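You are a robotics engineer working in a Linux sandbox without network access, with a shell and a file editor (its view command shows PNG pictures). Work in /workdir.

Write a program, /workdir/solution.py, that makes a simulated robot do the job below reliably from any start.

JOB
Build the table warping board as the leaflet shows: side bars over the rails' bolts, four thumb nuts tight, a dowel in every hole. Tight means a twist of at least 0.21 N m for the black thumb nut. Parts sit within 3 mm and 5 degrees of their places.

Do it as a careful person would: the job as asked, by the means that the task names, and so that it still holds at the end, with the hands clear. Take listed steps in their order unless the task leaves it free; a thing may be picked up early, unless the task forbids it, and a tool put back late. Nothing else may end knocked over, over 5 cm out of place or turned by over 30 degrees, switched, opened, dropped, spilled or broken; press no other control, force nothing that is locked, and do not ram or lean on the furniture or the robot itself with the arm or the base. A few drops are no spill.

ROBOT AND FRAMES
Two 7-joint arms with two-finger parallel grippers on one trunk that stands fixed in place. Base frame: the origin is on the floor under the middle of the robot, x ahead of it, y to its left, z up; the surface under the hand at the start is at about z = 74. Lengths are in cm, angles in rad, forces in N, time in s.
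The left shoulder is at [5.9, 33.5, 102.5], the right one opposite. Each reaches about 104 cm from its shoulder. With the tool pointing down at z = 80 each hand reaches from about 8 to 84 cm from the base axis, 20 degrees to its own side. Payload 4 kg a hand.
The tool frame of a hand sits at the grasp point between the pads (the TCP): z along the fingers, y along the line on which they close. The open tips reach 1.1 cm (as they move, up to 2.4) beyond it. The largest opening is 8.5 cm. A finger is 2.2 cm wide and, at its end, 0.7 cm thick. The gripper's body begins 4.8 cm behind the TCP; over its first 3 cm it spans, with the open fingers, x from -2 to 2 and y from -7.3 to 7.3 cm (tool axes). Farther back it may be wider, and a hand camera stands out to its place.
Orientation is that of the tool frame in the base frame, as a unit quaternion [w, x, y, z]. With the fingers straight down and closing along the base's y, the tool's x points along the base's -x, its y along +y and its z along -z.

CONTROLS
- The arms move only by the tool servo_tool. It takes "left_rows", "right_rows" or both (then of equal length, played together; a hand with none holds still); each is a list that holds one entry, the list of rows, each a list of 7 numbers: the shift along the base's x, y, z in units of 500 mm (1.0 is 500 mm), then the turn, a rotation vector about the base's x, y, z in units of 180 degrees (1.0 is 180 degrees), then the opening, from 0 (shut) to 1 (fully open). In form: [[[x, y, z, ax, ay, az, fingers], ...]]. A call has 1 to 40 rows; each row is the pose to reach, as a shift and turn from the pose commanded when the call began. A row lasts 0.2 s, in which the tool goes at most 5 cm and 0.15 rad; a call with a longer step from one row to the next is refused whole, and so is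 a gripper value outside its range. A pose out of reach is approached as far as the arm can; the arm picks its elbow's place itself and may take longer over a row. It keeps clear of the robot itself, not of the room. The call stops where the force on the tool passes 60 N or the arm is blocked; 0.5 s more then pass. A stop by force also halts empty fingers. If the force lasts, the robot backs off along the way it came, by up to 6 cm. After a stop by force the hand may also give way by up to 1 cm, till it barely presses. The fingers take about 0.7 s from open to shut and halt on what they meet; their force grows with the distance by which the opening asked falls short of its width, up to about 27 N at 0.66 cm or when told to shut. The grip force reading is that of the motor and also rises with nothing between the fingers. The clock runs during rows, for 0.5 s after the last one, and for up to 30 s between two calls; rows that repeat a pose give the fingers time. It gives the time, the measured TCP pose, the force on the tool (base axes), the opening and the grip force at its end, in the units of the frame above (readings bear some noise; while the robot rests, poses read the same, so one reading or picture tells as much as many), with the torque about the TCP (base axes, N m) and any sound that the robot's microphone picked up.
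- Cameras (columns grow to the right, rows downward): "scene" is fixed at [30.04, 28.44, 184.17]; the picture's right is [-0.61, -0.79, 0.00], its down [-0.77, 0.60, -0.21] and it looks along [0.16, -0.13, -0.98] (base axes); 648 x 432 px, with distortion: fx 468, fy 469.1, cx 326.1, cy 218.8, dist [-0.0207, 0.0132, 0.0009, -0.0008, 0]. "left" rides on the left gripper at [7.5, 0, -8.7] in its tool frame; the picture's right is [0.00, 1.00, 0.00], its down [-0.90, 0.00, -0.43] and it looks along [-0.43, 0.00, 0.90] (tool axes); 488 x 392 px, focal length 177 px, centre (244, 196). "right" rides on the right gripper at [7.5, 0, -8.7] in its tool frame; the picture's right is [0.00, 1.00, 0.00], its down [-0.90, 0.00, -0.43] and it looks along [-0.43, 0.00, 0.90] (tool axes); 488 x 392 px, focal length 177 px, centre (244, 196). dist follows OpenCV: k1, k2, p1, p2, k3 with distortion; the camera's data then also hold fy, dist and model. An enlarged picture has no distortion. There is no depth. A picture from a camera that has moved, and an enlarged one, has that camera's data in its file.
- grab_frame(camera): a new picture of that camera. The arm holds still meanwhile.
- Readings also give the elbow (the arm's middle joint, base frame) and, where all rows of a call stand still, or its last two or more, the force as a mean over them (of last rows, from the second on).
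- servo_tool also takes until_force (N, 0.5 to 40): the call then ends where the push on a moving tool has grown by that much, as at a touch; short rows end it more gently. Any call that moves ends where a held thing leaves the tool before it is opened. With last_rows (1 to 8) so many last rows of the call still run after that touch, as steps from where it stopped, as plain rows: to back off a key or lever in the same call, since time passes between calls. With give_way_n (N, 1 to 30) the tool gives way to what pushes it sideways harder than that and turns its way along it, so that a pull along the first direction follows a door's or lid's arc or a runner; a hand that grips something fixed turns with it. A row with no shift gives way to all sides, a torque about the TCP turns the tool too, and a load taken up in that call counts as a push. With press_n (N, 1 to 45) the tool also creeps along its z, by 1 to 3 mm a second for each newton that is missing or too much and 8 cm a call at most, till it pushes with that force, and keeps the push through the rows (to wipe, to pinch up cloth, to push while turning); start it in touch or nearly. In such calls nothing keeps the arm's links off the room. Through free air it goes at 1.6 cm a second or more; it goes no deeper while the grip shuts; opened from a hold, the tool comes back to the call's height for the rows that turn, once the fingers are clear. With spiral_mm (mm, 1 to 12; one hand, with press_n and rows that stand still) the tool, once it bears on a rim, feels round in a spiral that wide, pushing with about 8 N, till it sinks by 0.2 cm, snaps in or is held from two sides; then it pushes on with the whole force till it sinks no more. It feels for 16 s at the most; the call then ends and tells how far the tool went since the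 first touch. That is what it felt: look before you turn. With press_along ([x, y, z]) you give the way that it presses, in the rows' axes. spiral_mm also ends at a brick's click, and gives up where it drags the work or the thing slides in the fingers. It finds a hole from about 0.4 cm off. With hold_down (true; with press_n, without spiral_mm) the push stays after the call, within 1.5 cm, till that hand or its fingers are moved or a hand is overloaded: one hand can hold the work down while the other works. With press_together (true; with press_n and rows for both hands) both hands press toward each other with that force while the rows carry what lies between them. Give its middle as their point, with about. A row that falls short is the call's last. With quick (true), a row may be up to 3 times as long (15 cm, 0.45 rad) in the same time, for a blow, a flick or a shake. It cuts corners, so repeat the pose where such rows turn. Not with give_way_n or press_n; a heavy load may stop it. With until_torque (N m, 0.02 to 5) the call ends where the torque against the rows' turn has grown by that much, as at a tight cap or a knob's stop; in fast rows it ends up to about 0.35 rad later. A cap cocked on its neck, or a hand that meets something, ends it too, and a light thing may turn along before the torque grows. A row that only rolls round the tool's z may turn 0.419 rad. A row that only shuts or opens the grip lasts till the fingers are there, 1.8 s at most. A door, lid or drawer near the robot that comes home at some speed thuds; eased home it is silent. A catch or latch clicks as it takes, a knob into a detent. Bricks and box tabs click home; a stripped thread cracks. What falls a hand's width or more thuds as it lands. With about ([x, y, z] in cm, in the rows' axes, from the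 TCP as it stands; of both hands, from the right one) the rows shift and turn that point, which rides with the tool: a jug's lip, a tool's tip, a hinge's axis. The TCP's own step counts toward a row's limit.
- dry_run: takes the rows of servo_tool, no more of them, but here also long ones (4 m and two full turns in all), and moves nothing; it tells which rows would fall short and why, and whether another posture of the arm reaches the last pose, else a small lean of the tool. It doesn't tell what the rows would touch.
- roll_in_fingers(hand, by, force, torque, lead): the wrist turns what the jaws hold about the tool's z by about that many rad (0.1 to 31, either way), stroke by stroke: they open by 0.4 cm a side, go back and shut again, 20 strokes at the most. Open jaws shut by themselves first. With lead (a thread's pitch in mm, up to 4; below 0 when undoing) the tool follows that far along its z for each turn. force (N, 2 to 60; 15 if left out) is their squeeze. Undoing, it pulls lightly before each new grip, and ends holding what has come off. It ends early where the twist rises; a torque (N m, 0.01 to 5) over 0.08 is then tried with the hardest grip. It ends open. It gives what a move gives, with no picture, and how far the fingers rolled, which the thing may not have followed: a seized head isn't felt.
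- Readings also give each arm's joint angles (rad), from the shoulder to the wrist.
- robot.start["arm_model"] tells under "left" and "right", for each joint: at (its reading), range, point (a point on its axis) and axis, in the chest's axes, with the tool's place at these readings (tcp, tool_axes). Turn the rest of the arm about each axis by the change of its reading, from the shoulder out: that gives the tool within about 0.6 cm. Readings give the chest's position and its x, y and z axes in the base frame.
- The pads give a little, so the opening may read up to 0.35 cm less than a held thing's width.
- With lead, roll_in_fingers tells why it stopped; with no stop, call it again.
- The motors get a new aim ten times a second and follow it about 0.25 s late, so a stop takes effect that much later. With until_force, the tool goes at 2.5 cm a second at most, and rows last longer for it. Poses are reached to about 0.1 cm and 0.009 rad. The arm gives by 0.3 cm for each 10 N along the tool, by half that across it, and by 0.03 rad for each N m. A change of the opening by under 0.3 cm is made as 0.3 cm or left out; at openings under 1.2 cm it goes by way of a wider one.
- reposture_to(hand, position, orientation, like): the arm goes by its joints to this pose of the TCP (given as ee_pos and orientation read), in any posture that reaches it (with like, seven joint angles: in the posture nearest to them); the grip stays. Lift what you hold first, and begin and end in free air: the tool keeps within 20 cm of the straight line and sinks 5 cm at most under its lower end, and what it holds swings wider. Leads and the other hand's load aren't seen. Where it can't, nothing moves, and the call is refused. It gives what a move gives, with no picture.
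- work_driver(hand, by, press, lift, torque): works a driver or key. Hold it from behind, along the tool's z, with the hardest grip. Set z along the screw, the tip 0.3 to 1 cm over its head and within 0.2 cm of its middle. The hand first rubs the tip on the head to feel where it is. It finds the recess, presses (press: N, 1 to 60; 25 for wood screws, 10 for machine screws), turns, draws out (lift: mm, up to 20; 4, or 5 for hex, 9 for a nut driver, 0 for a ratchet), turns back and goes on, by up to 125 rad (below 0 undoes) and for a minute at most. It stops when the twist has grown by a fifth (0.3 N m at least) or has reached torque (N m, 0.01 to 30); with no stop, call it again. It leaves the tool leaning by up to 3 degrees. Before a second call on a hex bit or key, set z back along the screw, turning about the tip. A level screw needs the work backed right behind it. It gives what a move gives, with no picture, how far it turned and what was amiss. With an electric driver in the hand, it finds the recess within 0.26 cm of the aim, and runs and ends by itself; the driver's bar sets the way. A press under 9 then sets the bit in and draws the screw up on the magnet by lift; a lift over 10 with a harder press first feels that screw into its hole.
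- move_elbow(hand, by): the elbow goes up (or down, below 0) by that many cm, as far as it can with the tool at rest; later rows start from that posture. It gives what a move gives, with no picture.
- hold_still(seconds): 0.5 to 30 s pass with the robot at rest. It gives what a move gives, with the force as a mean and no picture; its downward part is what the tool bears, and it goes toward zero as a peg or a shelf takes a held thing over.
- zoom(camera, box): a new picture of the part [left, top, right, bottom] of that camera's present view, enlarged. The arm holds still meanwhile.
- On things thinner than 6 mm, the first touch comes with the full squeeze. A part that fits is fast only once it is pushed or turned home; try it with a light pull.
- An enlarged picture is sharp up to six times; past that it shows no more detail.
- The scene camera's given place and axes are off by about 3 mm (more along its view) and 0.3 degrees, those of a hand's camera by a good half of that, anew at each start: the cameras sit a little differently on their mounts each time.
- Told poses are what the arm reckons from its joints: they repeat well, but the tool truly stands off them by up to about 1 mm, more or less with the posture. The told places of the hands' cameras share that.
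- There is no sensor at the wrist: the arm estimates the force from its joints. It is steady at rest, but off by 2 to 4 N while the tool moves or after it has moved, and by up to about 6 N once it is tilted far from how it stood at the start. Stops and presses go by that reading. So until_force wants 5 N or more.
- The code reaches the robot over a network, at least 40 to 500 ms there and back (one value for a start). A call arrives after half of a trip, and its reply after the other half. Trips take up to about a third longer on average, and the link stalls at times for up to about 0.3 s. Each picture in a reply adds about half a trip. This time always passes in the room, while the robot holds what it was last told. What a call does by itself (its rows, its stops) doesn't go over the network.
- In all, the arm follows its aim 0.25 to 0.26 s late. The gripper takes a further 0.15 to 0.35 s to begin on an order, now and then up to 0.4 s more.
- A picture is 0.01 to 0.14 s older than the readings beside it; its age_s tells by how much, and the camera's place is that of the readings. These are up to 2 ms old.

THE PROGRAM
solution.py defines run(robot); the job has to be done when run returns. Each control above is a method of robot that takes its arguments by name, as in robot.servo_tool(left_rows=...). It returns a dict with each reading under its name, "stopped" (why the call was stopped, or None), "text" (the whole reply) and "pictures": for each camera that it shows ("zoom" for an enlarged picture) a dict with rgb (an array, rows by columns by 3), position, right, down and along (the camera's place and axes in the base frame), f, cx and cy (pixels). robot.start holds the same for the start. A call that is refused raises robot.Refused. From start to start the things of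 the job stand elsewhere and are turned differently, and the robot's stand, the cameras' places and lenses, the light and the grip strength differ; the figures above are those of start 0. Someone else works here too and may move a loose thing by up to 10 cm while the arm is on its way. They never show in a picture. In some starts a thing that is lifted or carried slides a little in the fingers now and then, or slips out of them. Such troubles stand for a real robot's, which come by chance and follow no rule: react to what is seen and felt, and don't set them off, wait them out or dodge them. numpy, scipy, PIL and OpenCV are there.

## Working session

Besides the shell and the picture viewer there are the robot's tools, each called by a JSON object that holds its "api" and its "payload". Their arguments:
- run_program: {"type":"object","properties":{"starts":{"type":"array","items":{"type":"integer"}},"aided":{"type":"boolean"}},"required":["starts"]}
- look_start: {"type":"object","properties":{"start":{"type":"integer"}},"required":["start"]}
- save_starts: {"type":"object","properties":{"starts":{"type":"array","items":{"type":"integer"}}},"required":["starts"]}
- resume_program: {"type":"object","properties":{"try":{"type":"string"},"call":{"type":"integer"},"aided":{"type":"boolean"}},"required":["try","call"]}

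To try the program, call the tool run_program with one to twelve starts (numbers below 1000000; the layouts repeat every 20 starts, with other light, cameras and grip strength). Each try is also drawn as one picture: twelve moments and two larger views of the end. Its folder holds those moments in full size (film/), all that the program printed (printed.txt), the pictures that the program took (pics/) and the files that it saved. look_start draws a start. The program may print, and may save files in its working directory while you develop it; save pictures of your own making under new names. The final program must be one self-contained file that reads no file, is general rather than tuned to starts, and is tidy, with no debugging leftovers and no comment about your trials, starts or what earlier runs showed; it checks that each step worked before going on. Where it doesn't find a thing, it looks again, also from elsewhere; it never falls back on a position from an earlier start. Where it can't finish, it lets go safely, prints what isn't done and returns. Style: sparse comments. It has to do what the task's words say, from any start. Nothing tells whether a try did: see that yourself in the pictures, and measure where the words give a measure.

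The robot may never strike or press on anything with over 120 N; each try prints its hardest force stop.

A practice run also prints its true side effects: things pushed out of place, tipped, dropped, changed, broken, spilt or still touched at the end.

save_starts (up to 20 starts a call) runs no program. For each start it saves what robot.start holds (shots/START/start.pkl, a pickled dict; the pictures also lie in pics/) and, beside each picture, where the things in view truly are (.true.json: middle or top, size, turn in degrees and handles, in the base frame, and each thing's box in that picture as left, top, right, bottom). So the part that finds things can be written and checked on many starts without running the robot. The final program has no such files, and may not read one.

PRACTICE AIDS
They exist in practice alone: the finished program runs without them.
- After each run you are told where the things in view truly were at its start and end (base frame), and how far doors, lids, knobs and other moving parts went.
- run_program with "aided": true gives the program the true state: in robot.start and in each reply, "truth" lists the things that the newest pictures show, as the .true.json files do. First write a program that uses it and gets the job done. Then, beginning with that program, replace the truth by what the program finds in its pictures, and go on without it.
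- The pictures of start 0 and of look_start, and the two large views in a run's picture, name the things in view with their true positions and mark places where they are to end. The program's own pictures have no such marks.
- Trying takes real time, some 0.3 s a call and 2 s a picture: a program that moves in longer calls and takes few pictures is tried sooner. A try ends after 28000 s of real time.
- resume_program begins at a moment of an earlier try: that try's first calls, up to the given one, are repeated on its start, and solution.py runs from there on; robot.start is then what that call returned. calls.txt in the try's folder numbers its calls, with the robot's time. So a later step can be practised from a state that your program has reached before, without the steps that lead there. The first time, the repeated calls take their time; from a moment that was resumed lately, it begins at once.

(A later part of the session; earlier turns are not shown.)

View /workdir/tmp/m.png

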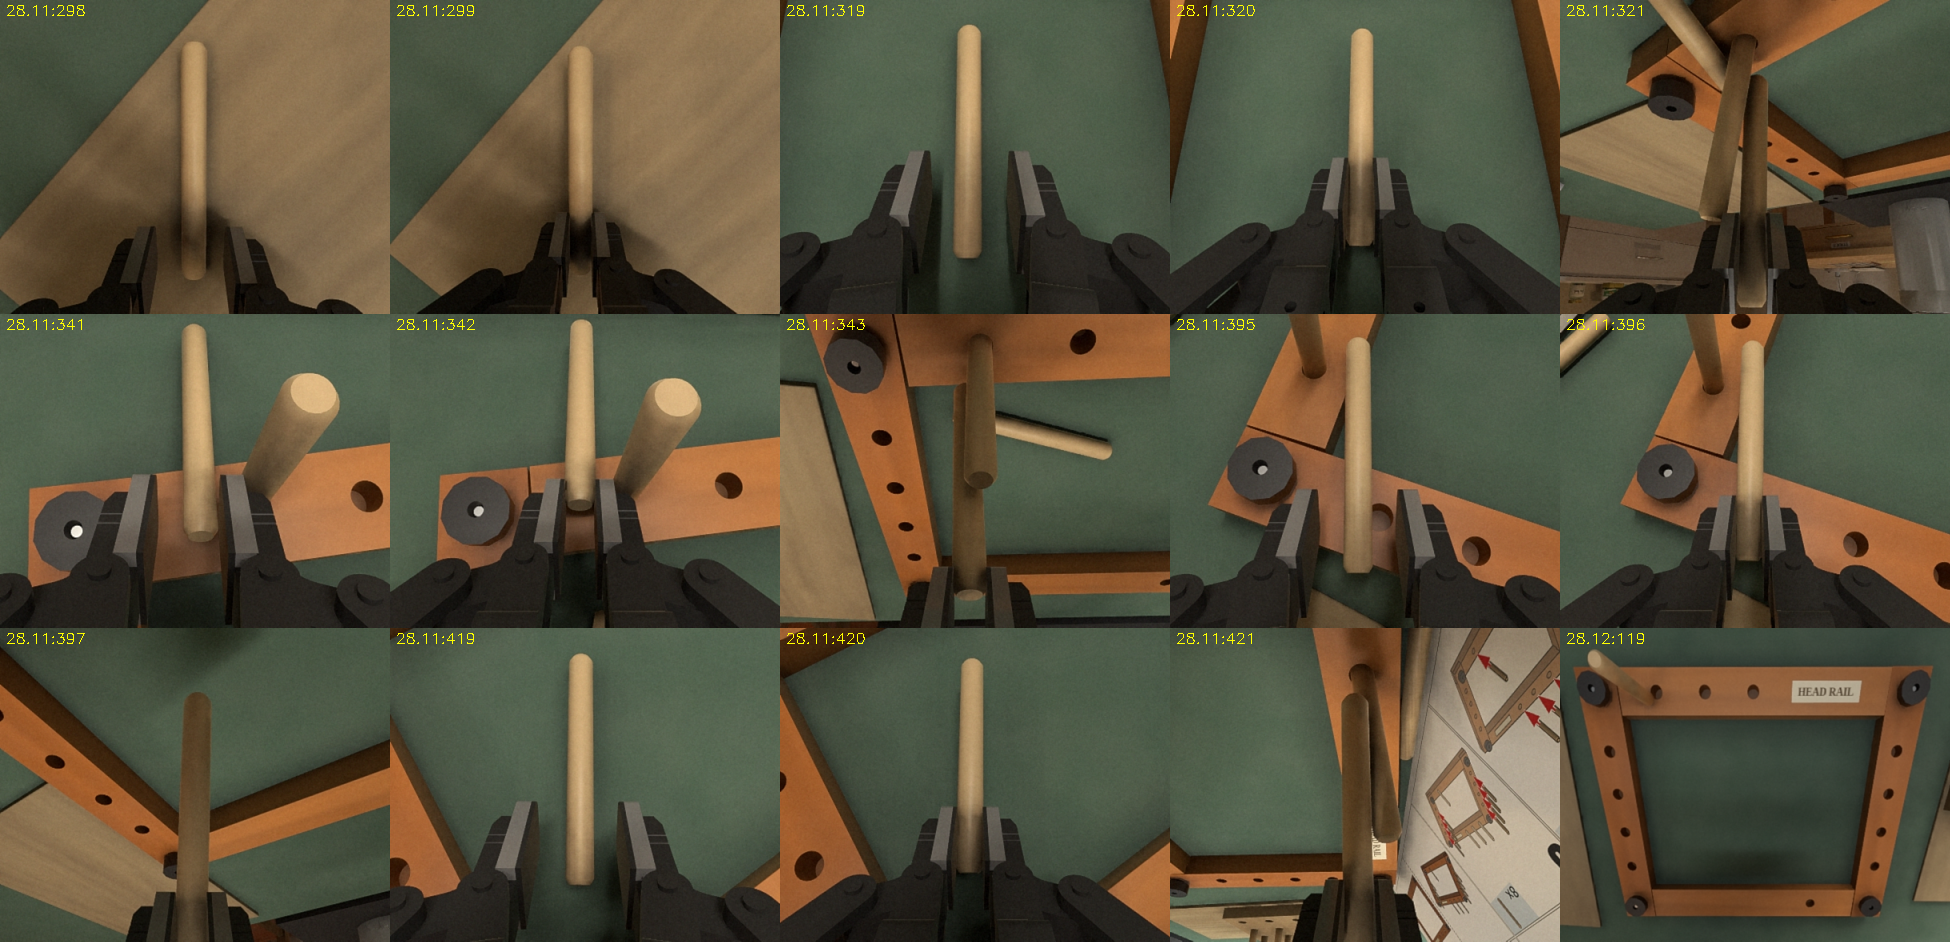

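```bash
cd /workdir && wc -l src/*.py && cat src/j_dowels.py
```

```text
   357 src/a_core.py
   146 src/a_image.py
   216 src/b_beams.py
    32 src/c_calib.py
    76 src/d_nuts.py
   124 src/e_dowels.py
   130 src/f_plan.py
   209 src/g_bench.py
   146 src/h_frame.py
   285 src/i_nuts.py
   286 src/j_dowels.py
    17 src/k_run.py
    52 src/z_debug.py
  2076 total


DOWEL_GAP, STEEPEST_HAND = 2.8, 0.97
HOLES = [(name, k) for name in ("head", "foot", "left", "right") for k in range(len(SHAPES[name].holes))]


def holding_upright(held, foot, yaw):
    """The tool pose that stands a dowel, given by its ends in the tool's frame, on a point."""
    axis = normalised(held[1] - held[0])
    angles = yaw, np.arcsin(axis[0]), np.arctan2(axis[1], -axis[2])
    return np.r_[foot - tool_axes(angles) @ held[0], angles]


def tips_of(pose):
    return pose[:3] + tip_depth(2 * DOWEL_RADIUS) * tool_axes(pose[3:])[:, 2]


class DowelWork:
    """Takes the dowels from the rack to the holes, and picks up those that fall."""

    def __init__(self, bench):
        self.bench, self.beams = bench, bench.beams
        self.filled, self.missed, self.fallen = [], np.zeros((0, 3)), None
        self.skins = {opening: hand_skin(opening) for opening in (DOWEL_GAP, 1.9, 0)}
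        self.refused = []

    def fill_all(self):
        self.bench.follow_frame()
        for hole in HOLES:
            attempt(lambda: self.fill(hole), lambda: self.recover(hole), 10)

    def recover(self, hole):
        """Takes stock of the frame and the rack, and looks for a dowel that is in neither."""
        bench = self.bench
        place = min(bench.arms, key=lambda arm: arm.pos[2]).pos
        bench.let_go()
        bench.follow_frame()
        point = self.hole_point(hole)
        self.note_if_filled(hole, point, bench.around(point + 4 * UP, 20, 8))
        bench.scan_rack(bench.rack_body.mean(0))
        bench.rack = bench.rack[np.sum(cdist(bench.rack, self.missed) < 0.7, 1) < 2]
        self.fallen = self.find_fallen(place) if len(bench.rack) + len(self.filled) < len(HOLES) else None
        if self.fallen is None and not len(bench.rack) and len(self.filled) < len(HOLES):
            bench.find_rack()

    def hole_point(self, hole):
        return self.beams[hole[0]](SHAPES[hole[0]].holes[hole[1]])

    def note_if_filled(self, hole, point, views):
        top = point + (DOWEL_LENGTH - HOLE_DEPTH) * UP
        ends, shown = fit_dowel(views, upright(top), 0.15, 0.02)
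        log("stands", ends[1] - top, ends[0] - upright(top)[0], shown)
        if shown[0] > 0.35 and shown[2] > 0.35 and np.linalg.norm(ends[1] - top) < 0.8 and hole not in self.filled:
            self.filled.append(hole)
            self.bench.standing = np.vstack([self.bench.standing, top])
        return hole in self.filled

    def fill(self, hole):
        if hole not in self.filled:
            point = self.hole_point(hole)
            arm, held, yaw = self.take_from_rack(point) if self.fallen is None else self.take_fallen(point)
            self.fallen = None
            point = self.insert(arm, held, point, yaw)
            if not self.note_if_filled(hole, point, [arm.look([point, point + 9 * UP], 2.0)]):
                raise Trouble("the dowel does not stand in its hole")

    def standing_pose(self, arm, held, foot):
        """A pose in which a hand holds a dowel upright on a point, clear of all else; None if there is none."""
        obstacles = self.bench.obstacles()
        obstacles = obstacles[apart(obstacles, foot) > 1.5]
        for turn in sorted(np.linspace(-2.2, 2.2, 23), key=abs):
            pose = holding_upright(held, foot, arm.easy_yaw(foot) + turn)
            if (abs(pose[4]) < STEEPEST_HAND and arm.can_work(pose, pose[2] + 6)
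                    and clearance(self.skins[DOWEL_GAP], tips_of(pose), pose[3:], obstacles) > 0.4 + abs(pose[4])):
                return pose
        return None

    def take_from_rack(self, point):
        """Draws the nearest dowel that an upright hand can bring to a hole; gives the arm, its hold and a yaw."""
        bench = self.bench
        for pitch, arm in itertools.product((0, 0.15, -0.15, 0.3, -0.3, 0.45, 0.6), bench.arms[::-1]):
            held = DOWEL_ENDS @ tool_axes((0, pitch, 0)) + 0.9 * UP
            end = self.standing_pose(arm, held, point - HOLE_DEPTH * UP)
            for top in bench.rack[np.argsort(apart(bench.rack, point))] if end is not None else ():
                start = self.standing_pose(arm, held, upright(top)[0])
                if start is not None:
                    log("DOWEL", arm.side, top, np.degrees(start[3:5]), np.degrees(end[3]))
                    return arm, self.draw(arm, top, start), end[3]
        raise Trouble("no dowel can be brought to a hole")

    def draw(self, arm, top, grasp):
        bench = self.bench
        arm.go(grasp + [0, 0, 5.5, 0, 0, 0], CLEAR_HEIGHT, opening=DOWEL_GAP)
        ends, shown = fit_dowel([arm.look(upright(top), 2.5)], upright(top), (0.3, 0.3, 0.03), 0.05)
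        log("in rack", ends[1] - top, ends[0] - upright(top)[0], shown)
        if shown[0] < 0.35 or shown[2] < 0.35:
            self.missed = np.vstack([self.missed, top])
            raise Trouble("the dowel has moved")
        grasp[:2] += (ends[1] + (ends[0] - ends[1]) * GRASP_DEPTH / DOWEL_LENGTH - top)[:2]
        arm.go(grasp + [0, 0, 3.6, 0, 0, 0], speed=8)
        if arm.lower(grasp[2], speed=2.5, force=8) > 0.4:
            raise Trouble("something is in the way at a dowel")
        held = self.grip(arm, ends)
        bench.rack = bench.rack[apart(bench.rack, top) > 1.5]
        arm.rise(HOLE_DEPTH + 1.0, speed=5)
        return self.see(arm, held)[0]

    def grip(self, arm, ends):
        arm.grip(0)
        arm.check_hold(2 * DOWEL_RADIUS, "dowel")
        return arm.hand.inverse()(ends) * [1, 0, 1]

    def see(self, arm, held, *points):
        """Where the dowel now sits in the fingers, and the picture that shows it."""
        arm.check_hold(2 * DOWEL_RADIUS, "dowel")
        view = arm.look([*arm.hand(held), *points], 2.5)
        ends, shown = fit_dowel([view], arm.hand(held), (0.12, 0.05, 0.7), (0.005, 0.06), arm.axes[:, 1])
        log("in hand", *(arm.hand.inverse()(ends) - held), shown)
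        if shown[0] < 0.3:
            raise Trouble("the dowel cannot be made out in the fingers")
        return arm.hand.inverse()(ends), view

    def carry(self, arm, held, end):
        self.bench.carry(arm, np.linspace(*held, 8) + [[[0.5, 0, 0]], [[-0.5, 0, 0]]], detours(arm.aim, end))

    def insert(self, arm, held, point, yaw):
        """Carries the dowel to a hole and pushes it home; gives the place of the hole."""
        def above(gap, back=0.0):
            return holding_upright(held, point + gap * UP + back * unit(yaw), yaw)

        self.carry(arm, held, above(1.5, 1.0))
        for count in range(4):
            arm.go(above(1.5, 1.0), speed=8)
            held, view = self.see(arm, held, point)
            dark = np.log(np.maximum(wood_light(blurred(view.rgb, 1.0)), 0) + 6)
            seen, share = fit_circle(view, dark, point, HOLE_RADIUS, 1.5)
            log("hole", seen - point, share)
            if share < 0.4:
                raise Trouble("the hole is not where it was")
            point = seen
            arm.settle(above(0.4), [held[0]], 0.05, speed=8)
            home = above(-HOLE_DEPTH)[2]
            log("dowel down", arm.lower(home - 0.8, speed=2.0) - 0.8)
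            if arm.pos[2] > home + 1.2 and count:
                arm.move(press_n=8, spiral_mm=4, press_along=[0, 0, -1], rest=2)
                log("spiral", arm.pos[2] - home)
            if arm.pos[2] < home + 1.2:
                log("pushed", arm.lower(home - 0.8, speed=1.5, force=12) - 0.8)
                arm.grip(DOWEL_GAP)
                arm.rise(5.5)
                return point
            arm.rise(1.5, speed=4)
        raise Trouble("the dowel does not go into its hole")

    def find_fallen(self, near):
        """The ends of a dowel that lies or leans somewhere, or None."""
        for place in (near, *(LOOKOUTS[np.argsort(apart(LOOKOUTS, near))] + [6, 0])):
            centre = at_height(place, TABLE + 1)
            for guess in spot_fallen_dowels(self.bench.around(centre, 29, 19), centre, 19)[:2]:
                ends = self.examine(guess, 0.4)[0]
                if ends is not None:
                    return ends
        return None

    def examine(self, guess, shift):
        """The ends of a fallen dowel from close by (None if it is not there), and all that is around it."""
        views = self.bench.around(guess.mean(0), 16.5, 9)
        ends, shown = fit_dowel(views, guess, shift, 0.05)
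        log("fallen", *ends, shown)
        grid = plane_grid(at_height(ends.mean(0), TABLE + BOARD), 8.5, 0.4)
        raised = ~np.any([bare_table(view, grid, 1.5) for view in views], 0)
        raised &= apart(grid[:, :, None], np.linspace(*ends, 30)).min(-1) > DOWEL_RADIUS + 0.3
        around = np.vstack([self.bench.obstacles(), cylinders(grid[raised], 0.2)])
        return ends if shown.prod() > 0.35 and abs(ends[1, 2] - ends[0, 2]) < 10.5 else None, around

    def grasps(self, ends, around):
        """Ways to take a dowel that lies or leans, best first: arm, opening, pose and its ends in the hand."""
        options = []
        for far, near in (ends, ends[::-1]):
            axis = normalised(near - far)
            yaw = np.arctan2(axis[1], axis[0])
            under = np.cross(unit(yaw + PI / 2), axis)
            for pitch, offset, depth, opening in itertools.product(
                    (0.9, 0.78, 0.65, 0.5, 0.3, 0), (1.3, 2.3, 4.5, 7), (0.9, 0.48), (DOWEL_GAP, 1.9)):
                axes = tool_axes((yaw, pitch, 0))
                tips = near - offset * axis + depth * under + 1.1 * axes[:, 0]
                if tips[2] - 1.1 * axes[2, 0] < TABLE - 0.1 or -offset * axis @ axes[:, 2] > 4.5:
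                    continue
                gap = clearance(self.skins[opening], tips, (yaw, pitch, 0), around, -0.1)
                for arm in self.bench.arms if gap > 0.1 else ():
                    pose = np.r_[tips - tip_depth(2 * DOWEL_RADIUS) * axes[:, 2], arm.yaw_near(tips, yaw), pitch, 0]
                    if arm.can_work(pose, CLEAR_HEIGHT):
                        worth = (4 * min(gap, 0.5) + depth + 0.5 * opening - 0.1 * offset - abs(pitch - 0.75)
                                 - 5 * arm.effort(pose) - 2 * sum(np.abs(pose - bad).max() < 0.6 for bad in self.refused))
                        options.append((worth, arm, opening, pose, (np.array([far, near]) - pose[:3]) @ axes))
        return [option[1:] for option in sorted(options, key=lambda option: -option[0])]

    def to_hole(self, options, point):
        """The first of these grasps with which the dowel can be set into a hole, and the yaw for that; or None."""
        for option in options:
            end = self.standing_pose(option[0], option[3], point - HOLE_DEPTH * UP)
            if end is not None:
                return option, end[3]
        return None

    def to_middle(self, options, point):
        """A grasp and a pose that lay the dowel inside the frame so that it can go on to a hole; or None."""
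        obstacles, head = self.bench.obstacles(), self.beams["head"]
        for along, turn in itertools.product((0, -5, 5), (0, 0.5, -0.5, 1.0, -1.0, PI / 2)):
            ends = head([along, -12, DOWEL_RADIUS] + np.outer([-0.5, 0.5], DOWEL_LENGTH * unit(turn)))
            if self.to_hole(self.grasps(ends, obstacles), point):
                for option, (far, near) in itertools.product(options, (ends, ends[::-1])):
                    arm, opening, _, held = option
                    axis = held[1] - held[0]
                    angles = arm.yaw_near(near, np.arctan2(*(near - far)[1::-1])), np.arctan2(-axis[2], -axis[0]), 0
                    pose = np.r_[far - tool_axes(angles) @ held[0], angles]
                    if (abs(angles[1]) < STEEPEST_HAND and arm.can_work(pose, CLEAR_HEIGHT)
                            and clearance(self.skins[opening], tips_of(pose), angles, obstacles) > 0.5):
                        return option, pose
        return None

    def take_fallen(self, point):
        """Grips the fallen dowel so that it can be stood in a hole; it is first moved where that takes room."""
        for _ in range(8):
            ends, around = self.examine(self.fallen, 0.8)
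            if ends is None:
                raise Trouble("the fallen dowel has moved")
            options = self.grasps(ends, around)
            if found := self.to_hole(options, point):
                log("to hole", found[0][0].side, *found[0][1:3], np.degrees(found[1]))
                return found[0][0], self.pick_up(*found[0]), found[1]
            if found := options and self.to_middle(options, point):
                (arm, *_), pose = found
                log("to middle", arm.side, *found[0][1:3], pose)
                held = self.pick_up(*found[0])
                self.carry(arm, held, pose)
                arm.lower(pose[2] - 0.3)
                self.fallen = arm.hand(held)
                arm.grip(DOWEL_GAP)
                arm.rise(3)
            else:
                self.fallen = self.drag(ends, around)
        raise Trouble("the fallen dowel cannot be got at")

    def pick_up(self, arm, opening, pose, held):
        self.refused.append(pose)
        ends = Pose(pose[:3], tool_axes(pose[3:]))(held)
        arm.go(pose + [0, 0, 2.5, 0, 0, 0], CLEAR_HEIGHT, opening=opening, speed=12)
        found, shown = fit_dowel([arm.look(ends, 2.0)], ends, (0.1, 0.3, 0.1), (0.03, 0.005), arm.axes[:, 1])
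        log("lies", *(found - ends), shown)
        if shown[0] < 0.35:
            raise Trouble("the fallen dowel has moved")
        pose = pose + np.r_[(found - ends)[1] @ arm.axes[:, 1] * arm.axes[:, 1], 0, 0, 0]
        arm.go(pose + [0, 0, 1.5, 0, 0, 0], speed=5)
        left = arm.lower(pose[2] - 0.1, speed=1.2)
        log("at fallen", left)
        if left > 0.55:
            raise Trouble("something is in the way at the fallen dowel")
        held = self.grip(arm, ends)
        arm.rise(1.5, speed=4)
        return self.see(arm, held)[0]

    def drag(self, ends, around):
        """Rolls or slides a dowel toward more room with the shut fingertips on top of it; gives its new ends."""
        axis = normalised((ends[1] - ends[0]) * [1, 1, 0])
        side, spine, options = np.cross(UP, axis), np.linspace(*ends, 12), []
        moves = [(sign * side, lead, 2 * (1.0 - lead), 0.5) for sign in (-1, 1) for lead in (0, 0.35, 0.7)]
        moves += [(sign * axis, 0, stroke, 1.0) for sign in (-1, 1) for stroke in (4, 8, 12)]
        for (way, lead, stroke, share), spot, flip, arm in itertools.product(moves, (6, 3, 8), (-1, 1), self.bench.arms):
            tips = spine[spot] + lead * way + DOWEL_RADIUS * UP
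            angles = arm.yaw_near(tips, np.arctan2(*(flip * side)[1::-1])), 0, 0
            pose = np.r_[tips + tip_depth(0) * UP, angles]
            room = room_at(spine + share * stroke * way, around, 0.3)
            if room.min() > 0.35 and arm.can_work(pose, CLEAR_HEIGHT) and all(
                    clearance(self.skins[0], tips + k * stroke * way, angles, around) > 0.05 for k in (0, 0.5, 1)):
                worth = min(np.sort(room)[-3], 2.6) - 0.02 * stroke - 0.01 * abs(spot - 6) - 0.3 * arm.effort(pose)
                options.append((worth, arm, pose, stroke * way, share))
        if not options:
            raise Trouble("the fallen dowel cannot be got at")
        _, arm, pose, stroke, share = max(options, key=lambda option: option[0])
        log("drag", arm.side, pose, stroke)
        arm.go(pose + [0, 0, 1.2, 0, 0, 0], CLEAR_HEIGHT, opening=0, speed=12)
        arm.lower(pose[2] - 0.5, speed=1.0)
        arm.move(arm.aim[:3] + stroke, speed=2, until_force=20)
        arm.rise(3, speed=4)
        return ends + share * stroke
```

```bash
cd /workdir && cat src/e_dowels.py && cat src/i_nuts.py
```

```text
# A dowel is given by its two ends; the second is the one that is gripped, GRASP_DEPTH in from it.
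DOWEL_LENGTH, DOWEL_RADIUS, GRASP_DEPTH, HOLE_DEPTH, RACK_FOOT = 11.0, 0.6, 1.5, 1.8, 0.8
DOWEL_WEIGHTS = np.array([0.5, 0.25, 0.25])


def upright(tops, length=DOWEL_LENGTH - HOLE_DEPTH):
    """The ends of standing dowels, as far as they are out of their holes."""
    return np.asarray(tops)[..., None, :] - [length * UP, 0 * UP]


def dowel_marks(view):
    """The tint, a lightness in which dowels stand out from what they lie on, and where the hue suits them."""
    rgb = blurred(view.rgb, max(view.f / 700, 0.6))
    hue = (redness(rgb) > -0.05) & (redness(rgb) < 0.38) & (greenness(rgb) < 0.28)
    return tint(rgb).astype(np.float32), np.dstack([np.log(rgb @ [0.4, 0.2, 0.4] + 6), hue]).astype(np.float32)


def dowel_match(view, ends, gap, pale):
    """For dowels between these ends (n x 2 x 3), how clearly their sides and each of their ends show (up to 1).

    Where the light falls on a dowel it is pale; else any change of colour counts."""
    marks = dowel_marks(view)[pale]

    def marks_at(points):
        return pick_pixels(marks, view.project(points).reshape(len(ends), -1, 2)).reshape(*points.shape[:-1], -1)

    def contrast(points, ways):
        inner, outer = marks_at(points - gap * ways), marks_at(points + gap * ways)
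        if pale:
            return np.clip((inner[..., 0] - outer[..., 0]) / 0.15, -0.3, 1) * inner[..., 1]
        return np.tanh(np.sum((inner - outer) ** 2, -1) / 0.6)

    axes, sights = normalised(ends - ends[:, ::-1]), normalised(ends - view.origin)
    across = normalised(np.cross(axes[:, :1], sights[:, :1]))
    spine = np.linspace(ends[:, 0], ends[:, 1], 14, axis=1)[:, 1:-1]
    sides = np.minimum(*(contrast(spine + DOWEL_RADIUS * way, way) for way in (across, -across)))
    slant = np.sum(axes * sights, -1, keepdims=True)
    along, slant, across = normalised(axes - slant * sights)[:, :, None], np.abs(slant)[..., None], across[:, None]
    cos, sin = (wave(np.linspace(-1, 1, 7))[:, None] for wave in (np.cos, np.sin))
    rims = ends[:, :, None] + 0.48 * (cos * slant * along + sin * across)
    tips = contrast(rims, normalised(cos * along + sin * slant * across)).mean(2)
    if not pale:
        beyond = marks_at(rims[:, :, 3:4] + along * [[0.3], [-0.25], [-0.5], [-0.75]])
        odd = np.sum((beyond - np.median(marks_at(spine), 1)[:, None, None])[..., 1:] ** 2, -1)
        alike = 1 / (1 + (odd / 3) ** 2)
        tips *= alike[..., 1:].min(2) * (1 - 0.35 * alike[..., 0])
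    return np.c_[sides.mean(1), tips]


def dowel_scores(views, ends, gap, pale):
    chunks = np.array_split(ends, len(ends) // 8000 + 1)
    return np.vstack([np.mean([dowel_match(view, chunk, gap, pale) for view in views], 0) for chunk in chunks])


def fit_dowel(views, ends, shift, tilt, across=(0.6, 0.8, 0), pale=False):
    """Finds a dowel near these ends, given how far off its grasp point and its lean may be (y lies across).

    Also tells how clearly its sides and ends show."""
    axis, length = normalised(ends[1] - ends[0]), np.linalg.norm(ends[1] - ends[0])
    side = normalised(np.cross(across, axis))
    start = Pose(ends[1] - GRASP_DEPTH * axis, np.c_[side, np.cross(axis, side), axis])
    local = upright(GRASP_DEPTH * UP, length)
    skin = np.vstack([radius * circle(36) + local[0] + height * UP
                      for radius, height in ((0.46, 0), (0.6, 0.3), (0.6, length - 0.3), (0.46, length))])
    freedom = np.r_[np.broadcast_to(shift, 3), np.broadcast_to(tilt, 2), 0.001]
    change, draws = np.zeros(6), freedom * np.random.default_rng(0).normal(size=(3000, 6))
    for share, gap in ((1.3, 0.3), (0.6, 0.18), (0.3, 0.1)):
        trials = change + share * draws
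        axes = Rotation.from_rotvec(trials[:, 3:]).apply(UP)
        scores = dowel_scores(views, start(trials[:, None, :3] + local[:, 2:] * axes[:, None]), gap, pale)
        change = trials[np.argmax(scores @ DOWEL_WEIGHTS - 0.005 * np.sum((trials / freedom) ** 2, 1))]
    pose, _ = fit_body(views, lambda view, at: outline(view, at(skin), 0.4), start, freedom, (0.15, 0.07), change)
    return pose(local), np.maximum(dowel_scores(views, pose(local)[None], 0.25 if pale else 0.12, pale)[0], 0)


def spot_standing_dowels(views, centre, half):
    """Tops at the height of the centre on which all the views agree, best first."""
    step = 0.2
    grid, scores = plane_grid(centre, half, step), []
    for view in views:
        light, hue = np.moveaxis(np.nan_to_num(view.sample(grid, dowel_marks(view)[1])), -1, 0)
        rise = ring_mean(light, 0, 0.4 / step) - np.sort(shifted_round(light, 0.95 / step, 16), 0)[8:11].mean(0)
        body = dowel_scores([view], upright(grid.reshape(-1, 3)), 0.3, True) @ [0.4, 0.3, 0.3]
        scores.append((np.clip(rise / 0.2, -0.3, 1) * ring_mean(hue, 0, 0.4 / step) + body.reshape(hue.shape)) / 2)
    score = blurred((np.mean(scores, 0) + np.min(scores, 0)) / 2, 0.7)
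    cells = peaks(score, 0.33, 19)
    log("tops", score[cells])
    return grid[cells]


def pale_ridges(view, centre, half):
    """Middles and directions of strips as wide as a dowel at the height of the centre, best first."""
    marks, found, ridges = dowel_marks(view)[1], [], []
    for yaw in np.arange(0, PI, 0.08):
        grid = Pose.flat(centre, yaw)(plane_grid(np.zeros(3), half, 0.2))
        light, hue = np.moveaxis(np.nan_to_num(view.sample(grid, marks)), -1, 0)
        ridge = np.clip((light - np.maximum(np.roll(light, 5, 1), np.roll(light, -5, 1))) / 0.2, 0, 1) * hue
        score = blurred(ndimage.uniform_filter1d(ridge, 45, 0), 1.5)
        cells = peaks(score, 0.25, (41, 7))
        found += [(value, point, yaw) for value, point in zip(score[cells], grid[cells])]
    for _, point, yaw in sorted(found, key=lambda entry: -entry[0]):
        if all(np.any(np.abs(other.inverse()(point)[:2]) > [6, 0.9]) for other in ridges):
            ridges.append(Pose.flat(point, yaw))
    return ridges


def spot_fallen_dowels(views, centre, half):
    """The ends of what looks like dowels that lie or lean around the centre, best first."""
    found, eye = [], views[0].origin
    slide, rise, slope = (values.reshape(-1, 1, 1) for values in np.meshgrid(
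        np.arange(-3, 3.1, 0.5), np.arange(-1.2, 6, 0.3), np.arange(-1.2, 1.21, 0.06)))
    for ridge in pale_ridges(views[0], at_height(centre, TABLE + 1.8), half)[:30]:
        way, sight = ridge.axes[:, 0], (eye - ridge.pos) / (eye - ridge.pos)[2]
        axes = np.cos(slope) * way + np.sin(slope) * normalised(sight - sight @ way * way)
        trials = ridge.pos + slide * way + rise * sight + axes * [[-DOWEL_LENGTH / 2], [DOWEL_LENGTH / 2]]
        trials = trials[np.abs(trials[:, :, 2].min(1) - TABLE - 1.9) < 1.7]
        scores = dowel_scores(views, trials, 0.4, True) @ DOWEL_WEIGHTS
        if scores.max() > 0.4:
            ends, shown = fit_dowel(views, trials[scores.argmax()], 0.3, 0.04, pale=True)
            found.append((shown[0] * shown.prod(), ends))
    log("fallen?", sorted([round(score, 2) for score, _ in found])[::-1][:4])
    return [ends for score, ends in sorted(found, key=lambda entry: -entry[0]) if score > 0.12]


NUT_WIDTH, NUT_LEAD, NUT_TORQUE = 2.68, 0.1, 0.33
NUT_BODY = NUT_RADIUS * circle(8) - NUT_HEIGHT * UP
PITCHES = (0, 0.15, -0.15, 0.3, -0.3, 0.45, -0.45, 0.6, -0.6, 0.78, -0.78)


class NutWork:
    """Sets the thumb nuts on the bolts and runs them tight."""

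    def __init__(self, bench):
        self.bench, self.beams = bench, bench.beams
        self.brought, self.threaded = set(), set()
        self.skins = {opening: hand_skin(opening) for opening in (4.2, 3.4)}

    def fit_all(self):
        bench = self.bench
        attempt(lambda: calibrate(bench.right, bench.locate("right"), CLEAR_HEIGHT), bench.let_go, 3)
        bench.find_rack()
        for bolt in BOLTS:
            attempt(lambda: self.fit(bolt), self.recover, 8)

    def recover(self):
        """Looks for the nut where the lower hand is."""
        place = min(self.bench.arms, key=lambda arm: arm.pos[2]).pos
        self.bench.let_go()
        self.bench.spot_nuts(self.bench.lookout(np.maximum(place - [3, 0, 0], [32, -40, 0])))

    def fit(self, bolt):
        self.bench.follow_frame()
        for _ in range(4):
            if bolt not in self.brought:
                self.bring(bolt)
        self.tighten(bolt)
        for _ in range(3):
            if len(self.brought) > 1 or self.square(bolt):
                break

    def bolt_point(self, bolt):
        """Where a bolt passes the upper face of its bar."""
        rail, bar = bolt
        on_rail = self.beams[rail](bolt_place("head", bar))
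        on_bar = self.beams[bar]([12 * np.sign(self.beams[bar].inverse()(on_rail)[0]), 0, THICK])
        return on_bar + np.clip(on_rail - on_bar, -0.1, 0.1) / 2

    def examine(self, arm, point, level=False):
        """The pose of the upper face of the nut near a point, from two pictures; None if there is no nut."""
        arm.go(arm.viewpoint(point, 15.5, ahead=5.5), CLEAR_HEIGHT, opening=FULL_OPENING)
        views = [arm.look(point, 4.5)]
        spots = spot_nuts(views[0], point[2])[0]
        spots = spots[apart(spots, point) < 2.5]
        nut, share = fit_nut(views, Pose.flat(spots[0] if len(spots) else point, 0), 0.5, 0.05)
        log("nut 1", nut.pos, round(share, 2))
        if share < 0.55 and not len(spots):
            return None
        eye = views[0].origin - arm.pos
        places = [at_height(nut.pos - eye + way, arm.aim[2]) for way in 7.5 * circle(8)]
        places = [place for place in places if arm.reach_margin(place, arm.aim[3:]) > 0] or [arm.aim[:3]]

        def worth(place):
            sight = np.linspace(nut.pos, (nut.pos + place + eye) / 2, 6)
            return apart(sight[:, None], self.bench.dowels()).min(initial=3) + 0.5 * min(apart(place, arm.pos), 8)

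        arm.move(max(places, key=worth))
        views.append(arm.look(nut.pos, 3.0))
        nut, share = fit_nut(views, nut, 0.5, 0.01) if level else fit_loose_nut(views, nut(-NUT_SIDE / 2 * UP))
        log("nut 2", nut.pos, round(nut.tilt, 3), round(share, 2))
        return nut if share > 0.68 and nut.pos[2] > TABLE + 0.8 else None

    def loose_nuts(self, bolt):
        """Finds nuts one by one: first those on the frame, then those that lie well for this bolt."""
        bench = self.bench
        places = bench.lookouts(bench.rack.mean(0) - [8, 0, 0])
        fitted = np.reshape([self.bolt_point(other) for other in self.brought], (-1, 3))
        passed = fitted
        while True:
            spots = bench.nuts[apart(bench.nuts[:, None], passed).min(1, initial=9) > 2]
            if len(spots):
                on_frame = np.abs(self.beams["head"].inverse()(spots) - [0, -12, 0])[:, :2] < [21, 17]
                far = apart(spots, bench.left.shoulder) * (1 if bolt[1] == "right" else -1)
                point = spots[np.argmax(far + 200 * on_frame.all(1))]
                arm = bench.nearest_arm(at_height(point, CLEAR_HEIGHT))
                nut = self.examine(arm, point)
                passed = np.vstack([passed, point])
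                bench.nuts = bench.nuts[apart(bench.nuts, point) > 0]
                if nut is not None and apart(fitted, nut.pos).min(initial=9) > 1:
                    bench.nuts = np.vstack([bench.nuts[apart(bench.nuts, nut.pos) > 2.5], nut.pos])
                    passed = np.vstack([passed, nut.pos])
                    yield nut, arm.look(nut.pos, 6.0)
            elif (arm := next(places, None)) is not None:
                bench.spot_nuts(arm)
            else:
                return

    def grasps(self, nut, view):
        """The ways to take a nut, best first: gap to other things, arm, opening, pose and pitch against the nut."""
        grid = plane_grid(at_height(nut.pos, TABLE + BOARD), 5.0, 0.5)
        raised = ~bare_table(view, grid, 2.0) & (apart(grid, nut.pos) > NUT_RADIUS + 0.5)
        around = np.vstack([self.bench.obstacles(), cylinders(grid[raised] - 0.25 * UP, 0.1)])
        around = around[(apart(around, nut.pos) > 0.01) & (apart(around, nut.pos) < 18)]
        options = []
        for pitch, spin, depth in itertools.product(PITCHES, np.arange(24) * PI / 12, (1.1, 0.7)):
            axes = nut.axes @ tool_axes((spin, pitch, 0))
            tips = nut(-(depth - 0.7 * abs(np.sin(pitch))) * UP) + 0.5 * abs(np.sin(pitch)) * axes[:, 2]
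            if axes[2, 2] > -0.66 or abs(axes[2, 1]) > 0.5:
                continue
            for opening, skin in self.skins.items():
                if (tips + skin @ axes.T)[:, 2].min() < TABLE + 0.1:
                    continue
                gap = clearance(skin, tips, tool_angles(axes, 0), around)
                for arm in self.bench.arms:
                    grasp = np.r_[tips - tip_depth(NUT_WIDTH) * axes[:, 2], tool_angles(axes, arm.easy_yaw(tips))]
                    if arm.can_work(grasp, CLEAR_HEIGHT):
                        worth = 4 * min(gap, 0.5) + depth - 1.5 * abs(pitch) + 0.2 * opening - arm.effort(grasp)
                        options.append((worth, gap, arm, opening, grasp, pitch))
        return [option[1:] for option in sorted(options, key=lambda option: -option[0])]

    def landing_yaw(self, arm, pitch, point):
        """A yaw at which this hand can set a nut level on a point, or None."""
        dowels = self.bench.dowels()
        for yaw in arm.easy_yaw(point) + np.array([0, 0.5, -0.5, 1, -1, 1.5, -1.5, 2, -2]):
            poses = [facing(point + 2 * UP + back * unit(yaw), 1.4, (yaw, pitch, 0), 0) for back in (0, 2)]
            if all(arm.reach_margin(pose[:3] + lift * UP, pose[3:]) > 0.5 for pose in poses for lift in (0, 11)) \
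                    and all(clearance(self.skins[4.2], pose[:3] - 2.4 * UP, pose[3:], dowels) > 0.8 for pose in poses):
                return yaw
        return None

    def plan(self, bolt):
        """A nut and a way to take it to the bolt, or else to a place inside the frame that both arms reach."""
        relay = self.beams["head"]([6, -12, 0])
        tight_ones = []
        for nut, view in self.loose_nuts(bolt):
            nut = nut if nut.tilt > 0.08 else Pose.flat(nut.pos, 0)
            options = self.grasps(nut, view)
            for point, steepest_pitch in ((self.bolt_point(bolt), 0.3), (relay, 1)):
                yaws = {(arm, pitch): self.landing_yaw(arm, pitch, point) for arm in self.bench.arms
                        for pitch in PITCHES if abs(pitch) <= steepest_pitch}
                for gap, arm, opening, grasp, pitch in options:
                    if yaws.get((arm, pitch)) is not None:
                        found = nut, arm, opening, grasp, pitch, yaws[arm, pitch], relay if point is relay else None
                        if gap > 0.15:
                            return found
                        tight_ones.append((gap, found))
        if not tight_ones:
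            raise Trouble("no thumb nut is to be seen within reach")
        return max(tight_ones, key=lambda entry: entry[0])[1]

    def bring(self, bolt):
        nut, arm, opening, grasp, pitch, yaw, relay = self.plan(bolt)
        log("plan", arm.side, opening, grasp[:3], np.degrees(grasp[3:]), pitch, np.degrees(yaw), relay)
        held = self.pick(arm, nut, opening, grasp, pitch)
        if relay is None:
            self.put_on(arm, held, self.bolt_point(bolt), yaw)
            self.brought.add(bolt)
        else:
            end = arm.pose_for(Pose.flat(relay + NUT_HEIGHT * UP, yaw), held, yaw)
            self.bench.carry(arm, held(NUT_BODY), detours(arm.aim, end))
            arm.lower(end[2] - 0.3)
            self.bench.nuts = np.vstack([self.bench.nuts, relay + NUT_HEIGHT * UP])
        arm.grip(4.0)
        arm.rise(3)

    def pick(self, arm, nut, opening, grasp, pitch):
        """Grips a nut; gives its pose in the hand."""
        across = tool_axes(grasp[3:])[:, 1]
        back = np.r_[UP - across[2] * across, 0, 0, 0]
        arm.go(grasp + 3 * back, CLEAR_HEIGHT, opening=opening, speed=12)
        found, share = fit_nut([arm.look(nut.pos, 3.0)], nut, (0.4, 0.4, 0.05), 0.01)
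        log("nut 3", found.pos - nut.pos, share)
        if share < 0.6:
            raise Trouble("the thumb nut has moved")
        grasp = grasp + np.r_[found.pos - nut.pos, 0, 0, 0]
        arm.go(grasp + 1.6 * back, speed=6)
        if arm.lower(grasp[:3], force=8) > 0.3:
            raise Trouble("something is in the way at the thumb nut")
        arm.grip(0)
        arm.check_hold(NUT_WIDTH, "thumb nut")
        self.bench.nuts = self.bench.nuts[apart(self.bench.nuts, nut.pos) > 1]
        return Pose(arm.hand.inverse()(found.pos) * [1, 0, 1], tool_axes((0, pitch, 0)).T)

    def put_on(self, arm, held, point, yaw):
        """Carries the nut in the fingers to a bolt and lowers it over the tip."""
        def above(gap, back):
            top = point + (BOLT_TOP - THICK + NUT_HEIGHT + gap) * UP + back * unit(yaw)
            return arm.pose_for(Pose.flat(top, yaw), held, yaw)

        def see():
            arm.check_hold(NUT_WIDTH, "thumb nut")
            view = arm.look([point, arm.hand(held.pos)], 2.5)
            nut, share = fit_nut([view], arm.hand * held, (0.3, 0.1, 0.25), (0.01, 0.1))
            log("in hand", (arm.hand * held).inverse()(nut.pos), round(nut.tilt, 3), round(share, 2), nut.pos - point)
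            if share < 0.6:
                raise Trouble("the thumb nut cannot be made out in the fingers")
            return view, arm.hand.inverse() * nut

        def sunk():
            return arm.hand(held.pos)[2] < point[2] + BOLT_TOP - THICK + NUT_HEIGHT - 0.25

        self.bench.carry(arm, held(NUT_BODY), detours(arm.aim, above(1.3, 2.0)))
        for _ in range(3):
            arm.go(above(1.3, 2.0), speed=6)
            view, held = see()
            before = point
            point, clear = fit_bolt(view, point)
            log("bolt", point - before, round(clear, 2))
            if clear < 0.5:
                raise Trouble("the bolt is not where it was")
            # The hand gives a little toward its camera as it presses.
            arm.settle(above(0.3, 0.06), [held(-NUT_HEIGHT * UP)], speed=6)
            arm.lower(above(-0.9, 0)[2], speed=1.0)
            log("nut down", arm.hand(held.pos)[2] - point[2] - 2.4)
            if not sunk():
                arm.move(press_n=8, spiral_mm=4, press_along=[0, 0, -1], rest=2)
                log("spiral", arm.hand(held.pos) - point - 2.4 * UP)
            held = see()[1]
            if sunk() and arm.hand(held.pos)[2] > point[2] + NUT_HEIGHT + 0.2 and apart(arm.hand(held.pos), point) < 1:
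                return
            arm.rise(1.5, speed=4)
        raise Trouble("the thumb nut does not go over its bolt")

    def nut_on_bolt(self, bolt):
        """The arm that serves a bolt, and the pose of the nut on it."""
        point = self.bolt_point(bolt) + 1.7 * UP
        arm = self.bench.nearest_arm(point + 1.4 * UP)
        nut = self.examine(arm, point, level=True)
        if nut is None or apart(nut.pos, point) > 1.1 or abs(nut.pos[2] - point[2]) > 0.8:
            if bolt not in self.threaded:
                self.brought.discard(bolt)
            raise Trouble("the thumb nut is not on its bolt")
        log("on bolt", nut.pos - self.bolt_point(bolt))
        return arm, nut

    def over_nut(self, bolt):
        """Takes a hand down around the nut on a bolt; gives the arm and that pose."""
        arm, nut = self.nut_on_bolt(bolt)
        pose = arm.pose(nut.pos + (tip_depth(NUT_WIDTH) - 1.0) * UP, arm.easy_yaw(nut.pos) + 1.2)
        arm.go(pose + [0, 0, 1.8, 0, 0, 0], CLEAR_HEIGHT, opening=4.2, speed=12)
        if arm.lower(pose[2], force=8) > 0.3:
            raise Trouble("something is in the way at a bolt")
        return arm, pose

    def run_down(self, arm, pose):
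        """Turns the nut until it has twice stood the full twist; tells whether it came to that."""
        total, stops = 0.0, 0
        while stops < 2 and total < 65:
            arm.go(pose - [0, 0, min(total, 45) * NUT_LEAD / (2 * PI), 0, 0, 0], opening=4.2)
            reply = self.bench.robot.roll_in_fingers(hand=arm.side, by=5.1, force=15, torque=NUT_TORQUE,
                                                     lead=10 * NUT_LEAD)
            arm.read(reply)
            arm.adopt()
            arm.opening = arm.width
            rolled, stop = abs(reply.get("fingers rolled", 0)), reply["stopped"] or ""
            if stop and "twist" not in stop:
                raise Trouble(f"a thumb nut could not be turned ({stop})")
            total += max(rolled, 1.0)
            stops = (stops + 1 if rolled < 1.0 else 1) if stop else 0
            log("rolled", round(rolled, 2), round(total, 1), stops, arm.pos - pose[:3])
        arm.rise(3, opening=4.2)
        return stops == 2

    def tighten(self, bolt):
        if not self.run_down(*self.over_nut(bolt)):
            self.brought.discard(bolt)
            raise Trouble("a thumb nut does not come tight")
        self.threaded.add(bolt)
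        if self.nut_on_bolt(bolt)[1].pos[2] > self.bolt_point(bolt)[2] + NUT_HEIGHT + 0.33:
            raise Trouble("a thumb nut stops short of its bar")

    def square(self, bolt):
        """The first tight nut sets the frame's angles: if they are off, it is eased, moved and tightened again."""
        self.bench.follow_frame()
        head = self.beams["head"]
        shear = head.inverse()(self.beams["foot"].pos)[0]
        if abs(shear) < 0.14:
            return True
        arm, pose = self.over_nut(bolt)
        arm.move(yaw=pose[3] - 1.2)
        arm.grip(0)
        arm.move(pose[:3] + 0.02 * UP, pose[3])
        pose[:3] += shear * head.axes[:, 0]
        arm.move(pose[:3], speed=1, rest=2)
        arm.grip(4.2)
        if not self.run_down(arm, pose):
            raise Trouble("a thumb nut does not come tight again")
        return False
```

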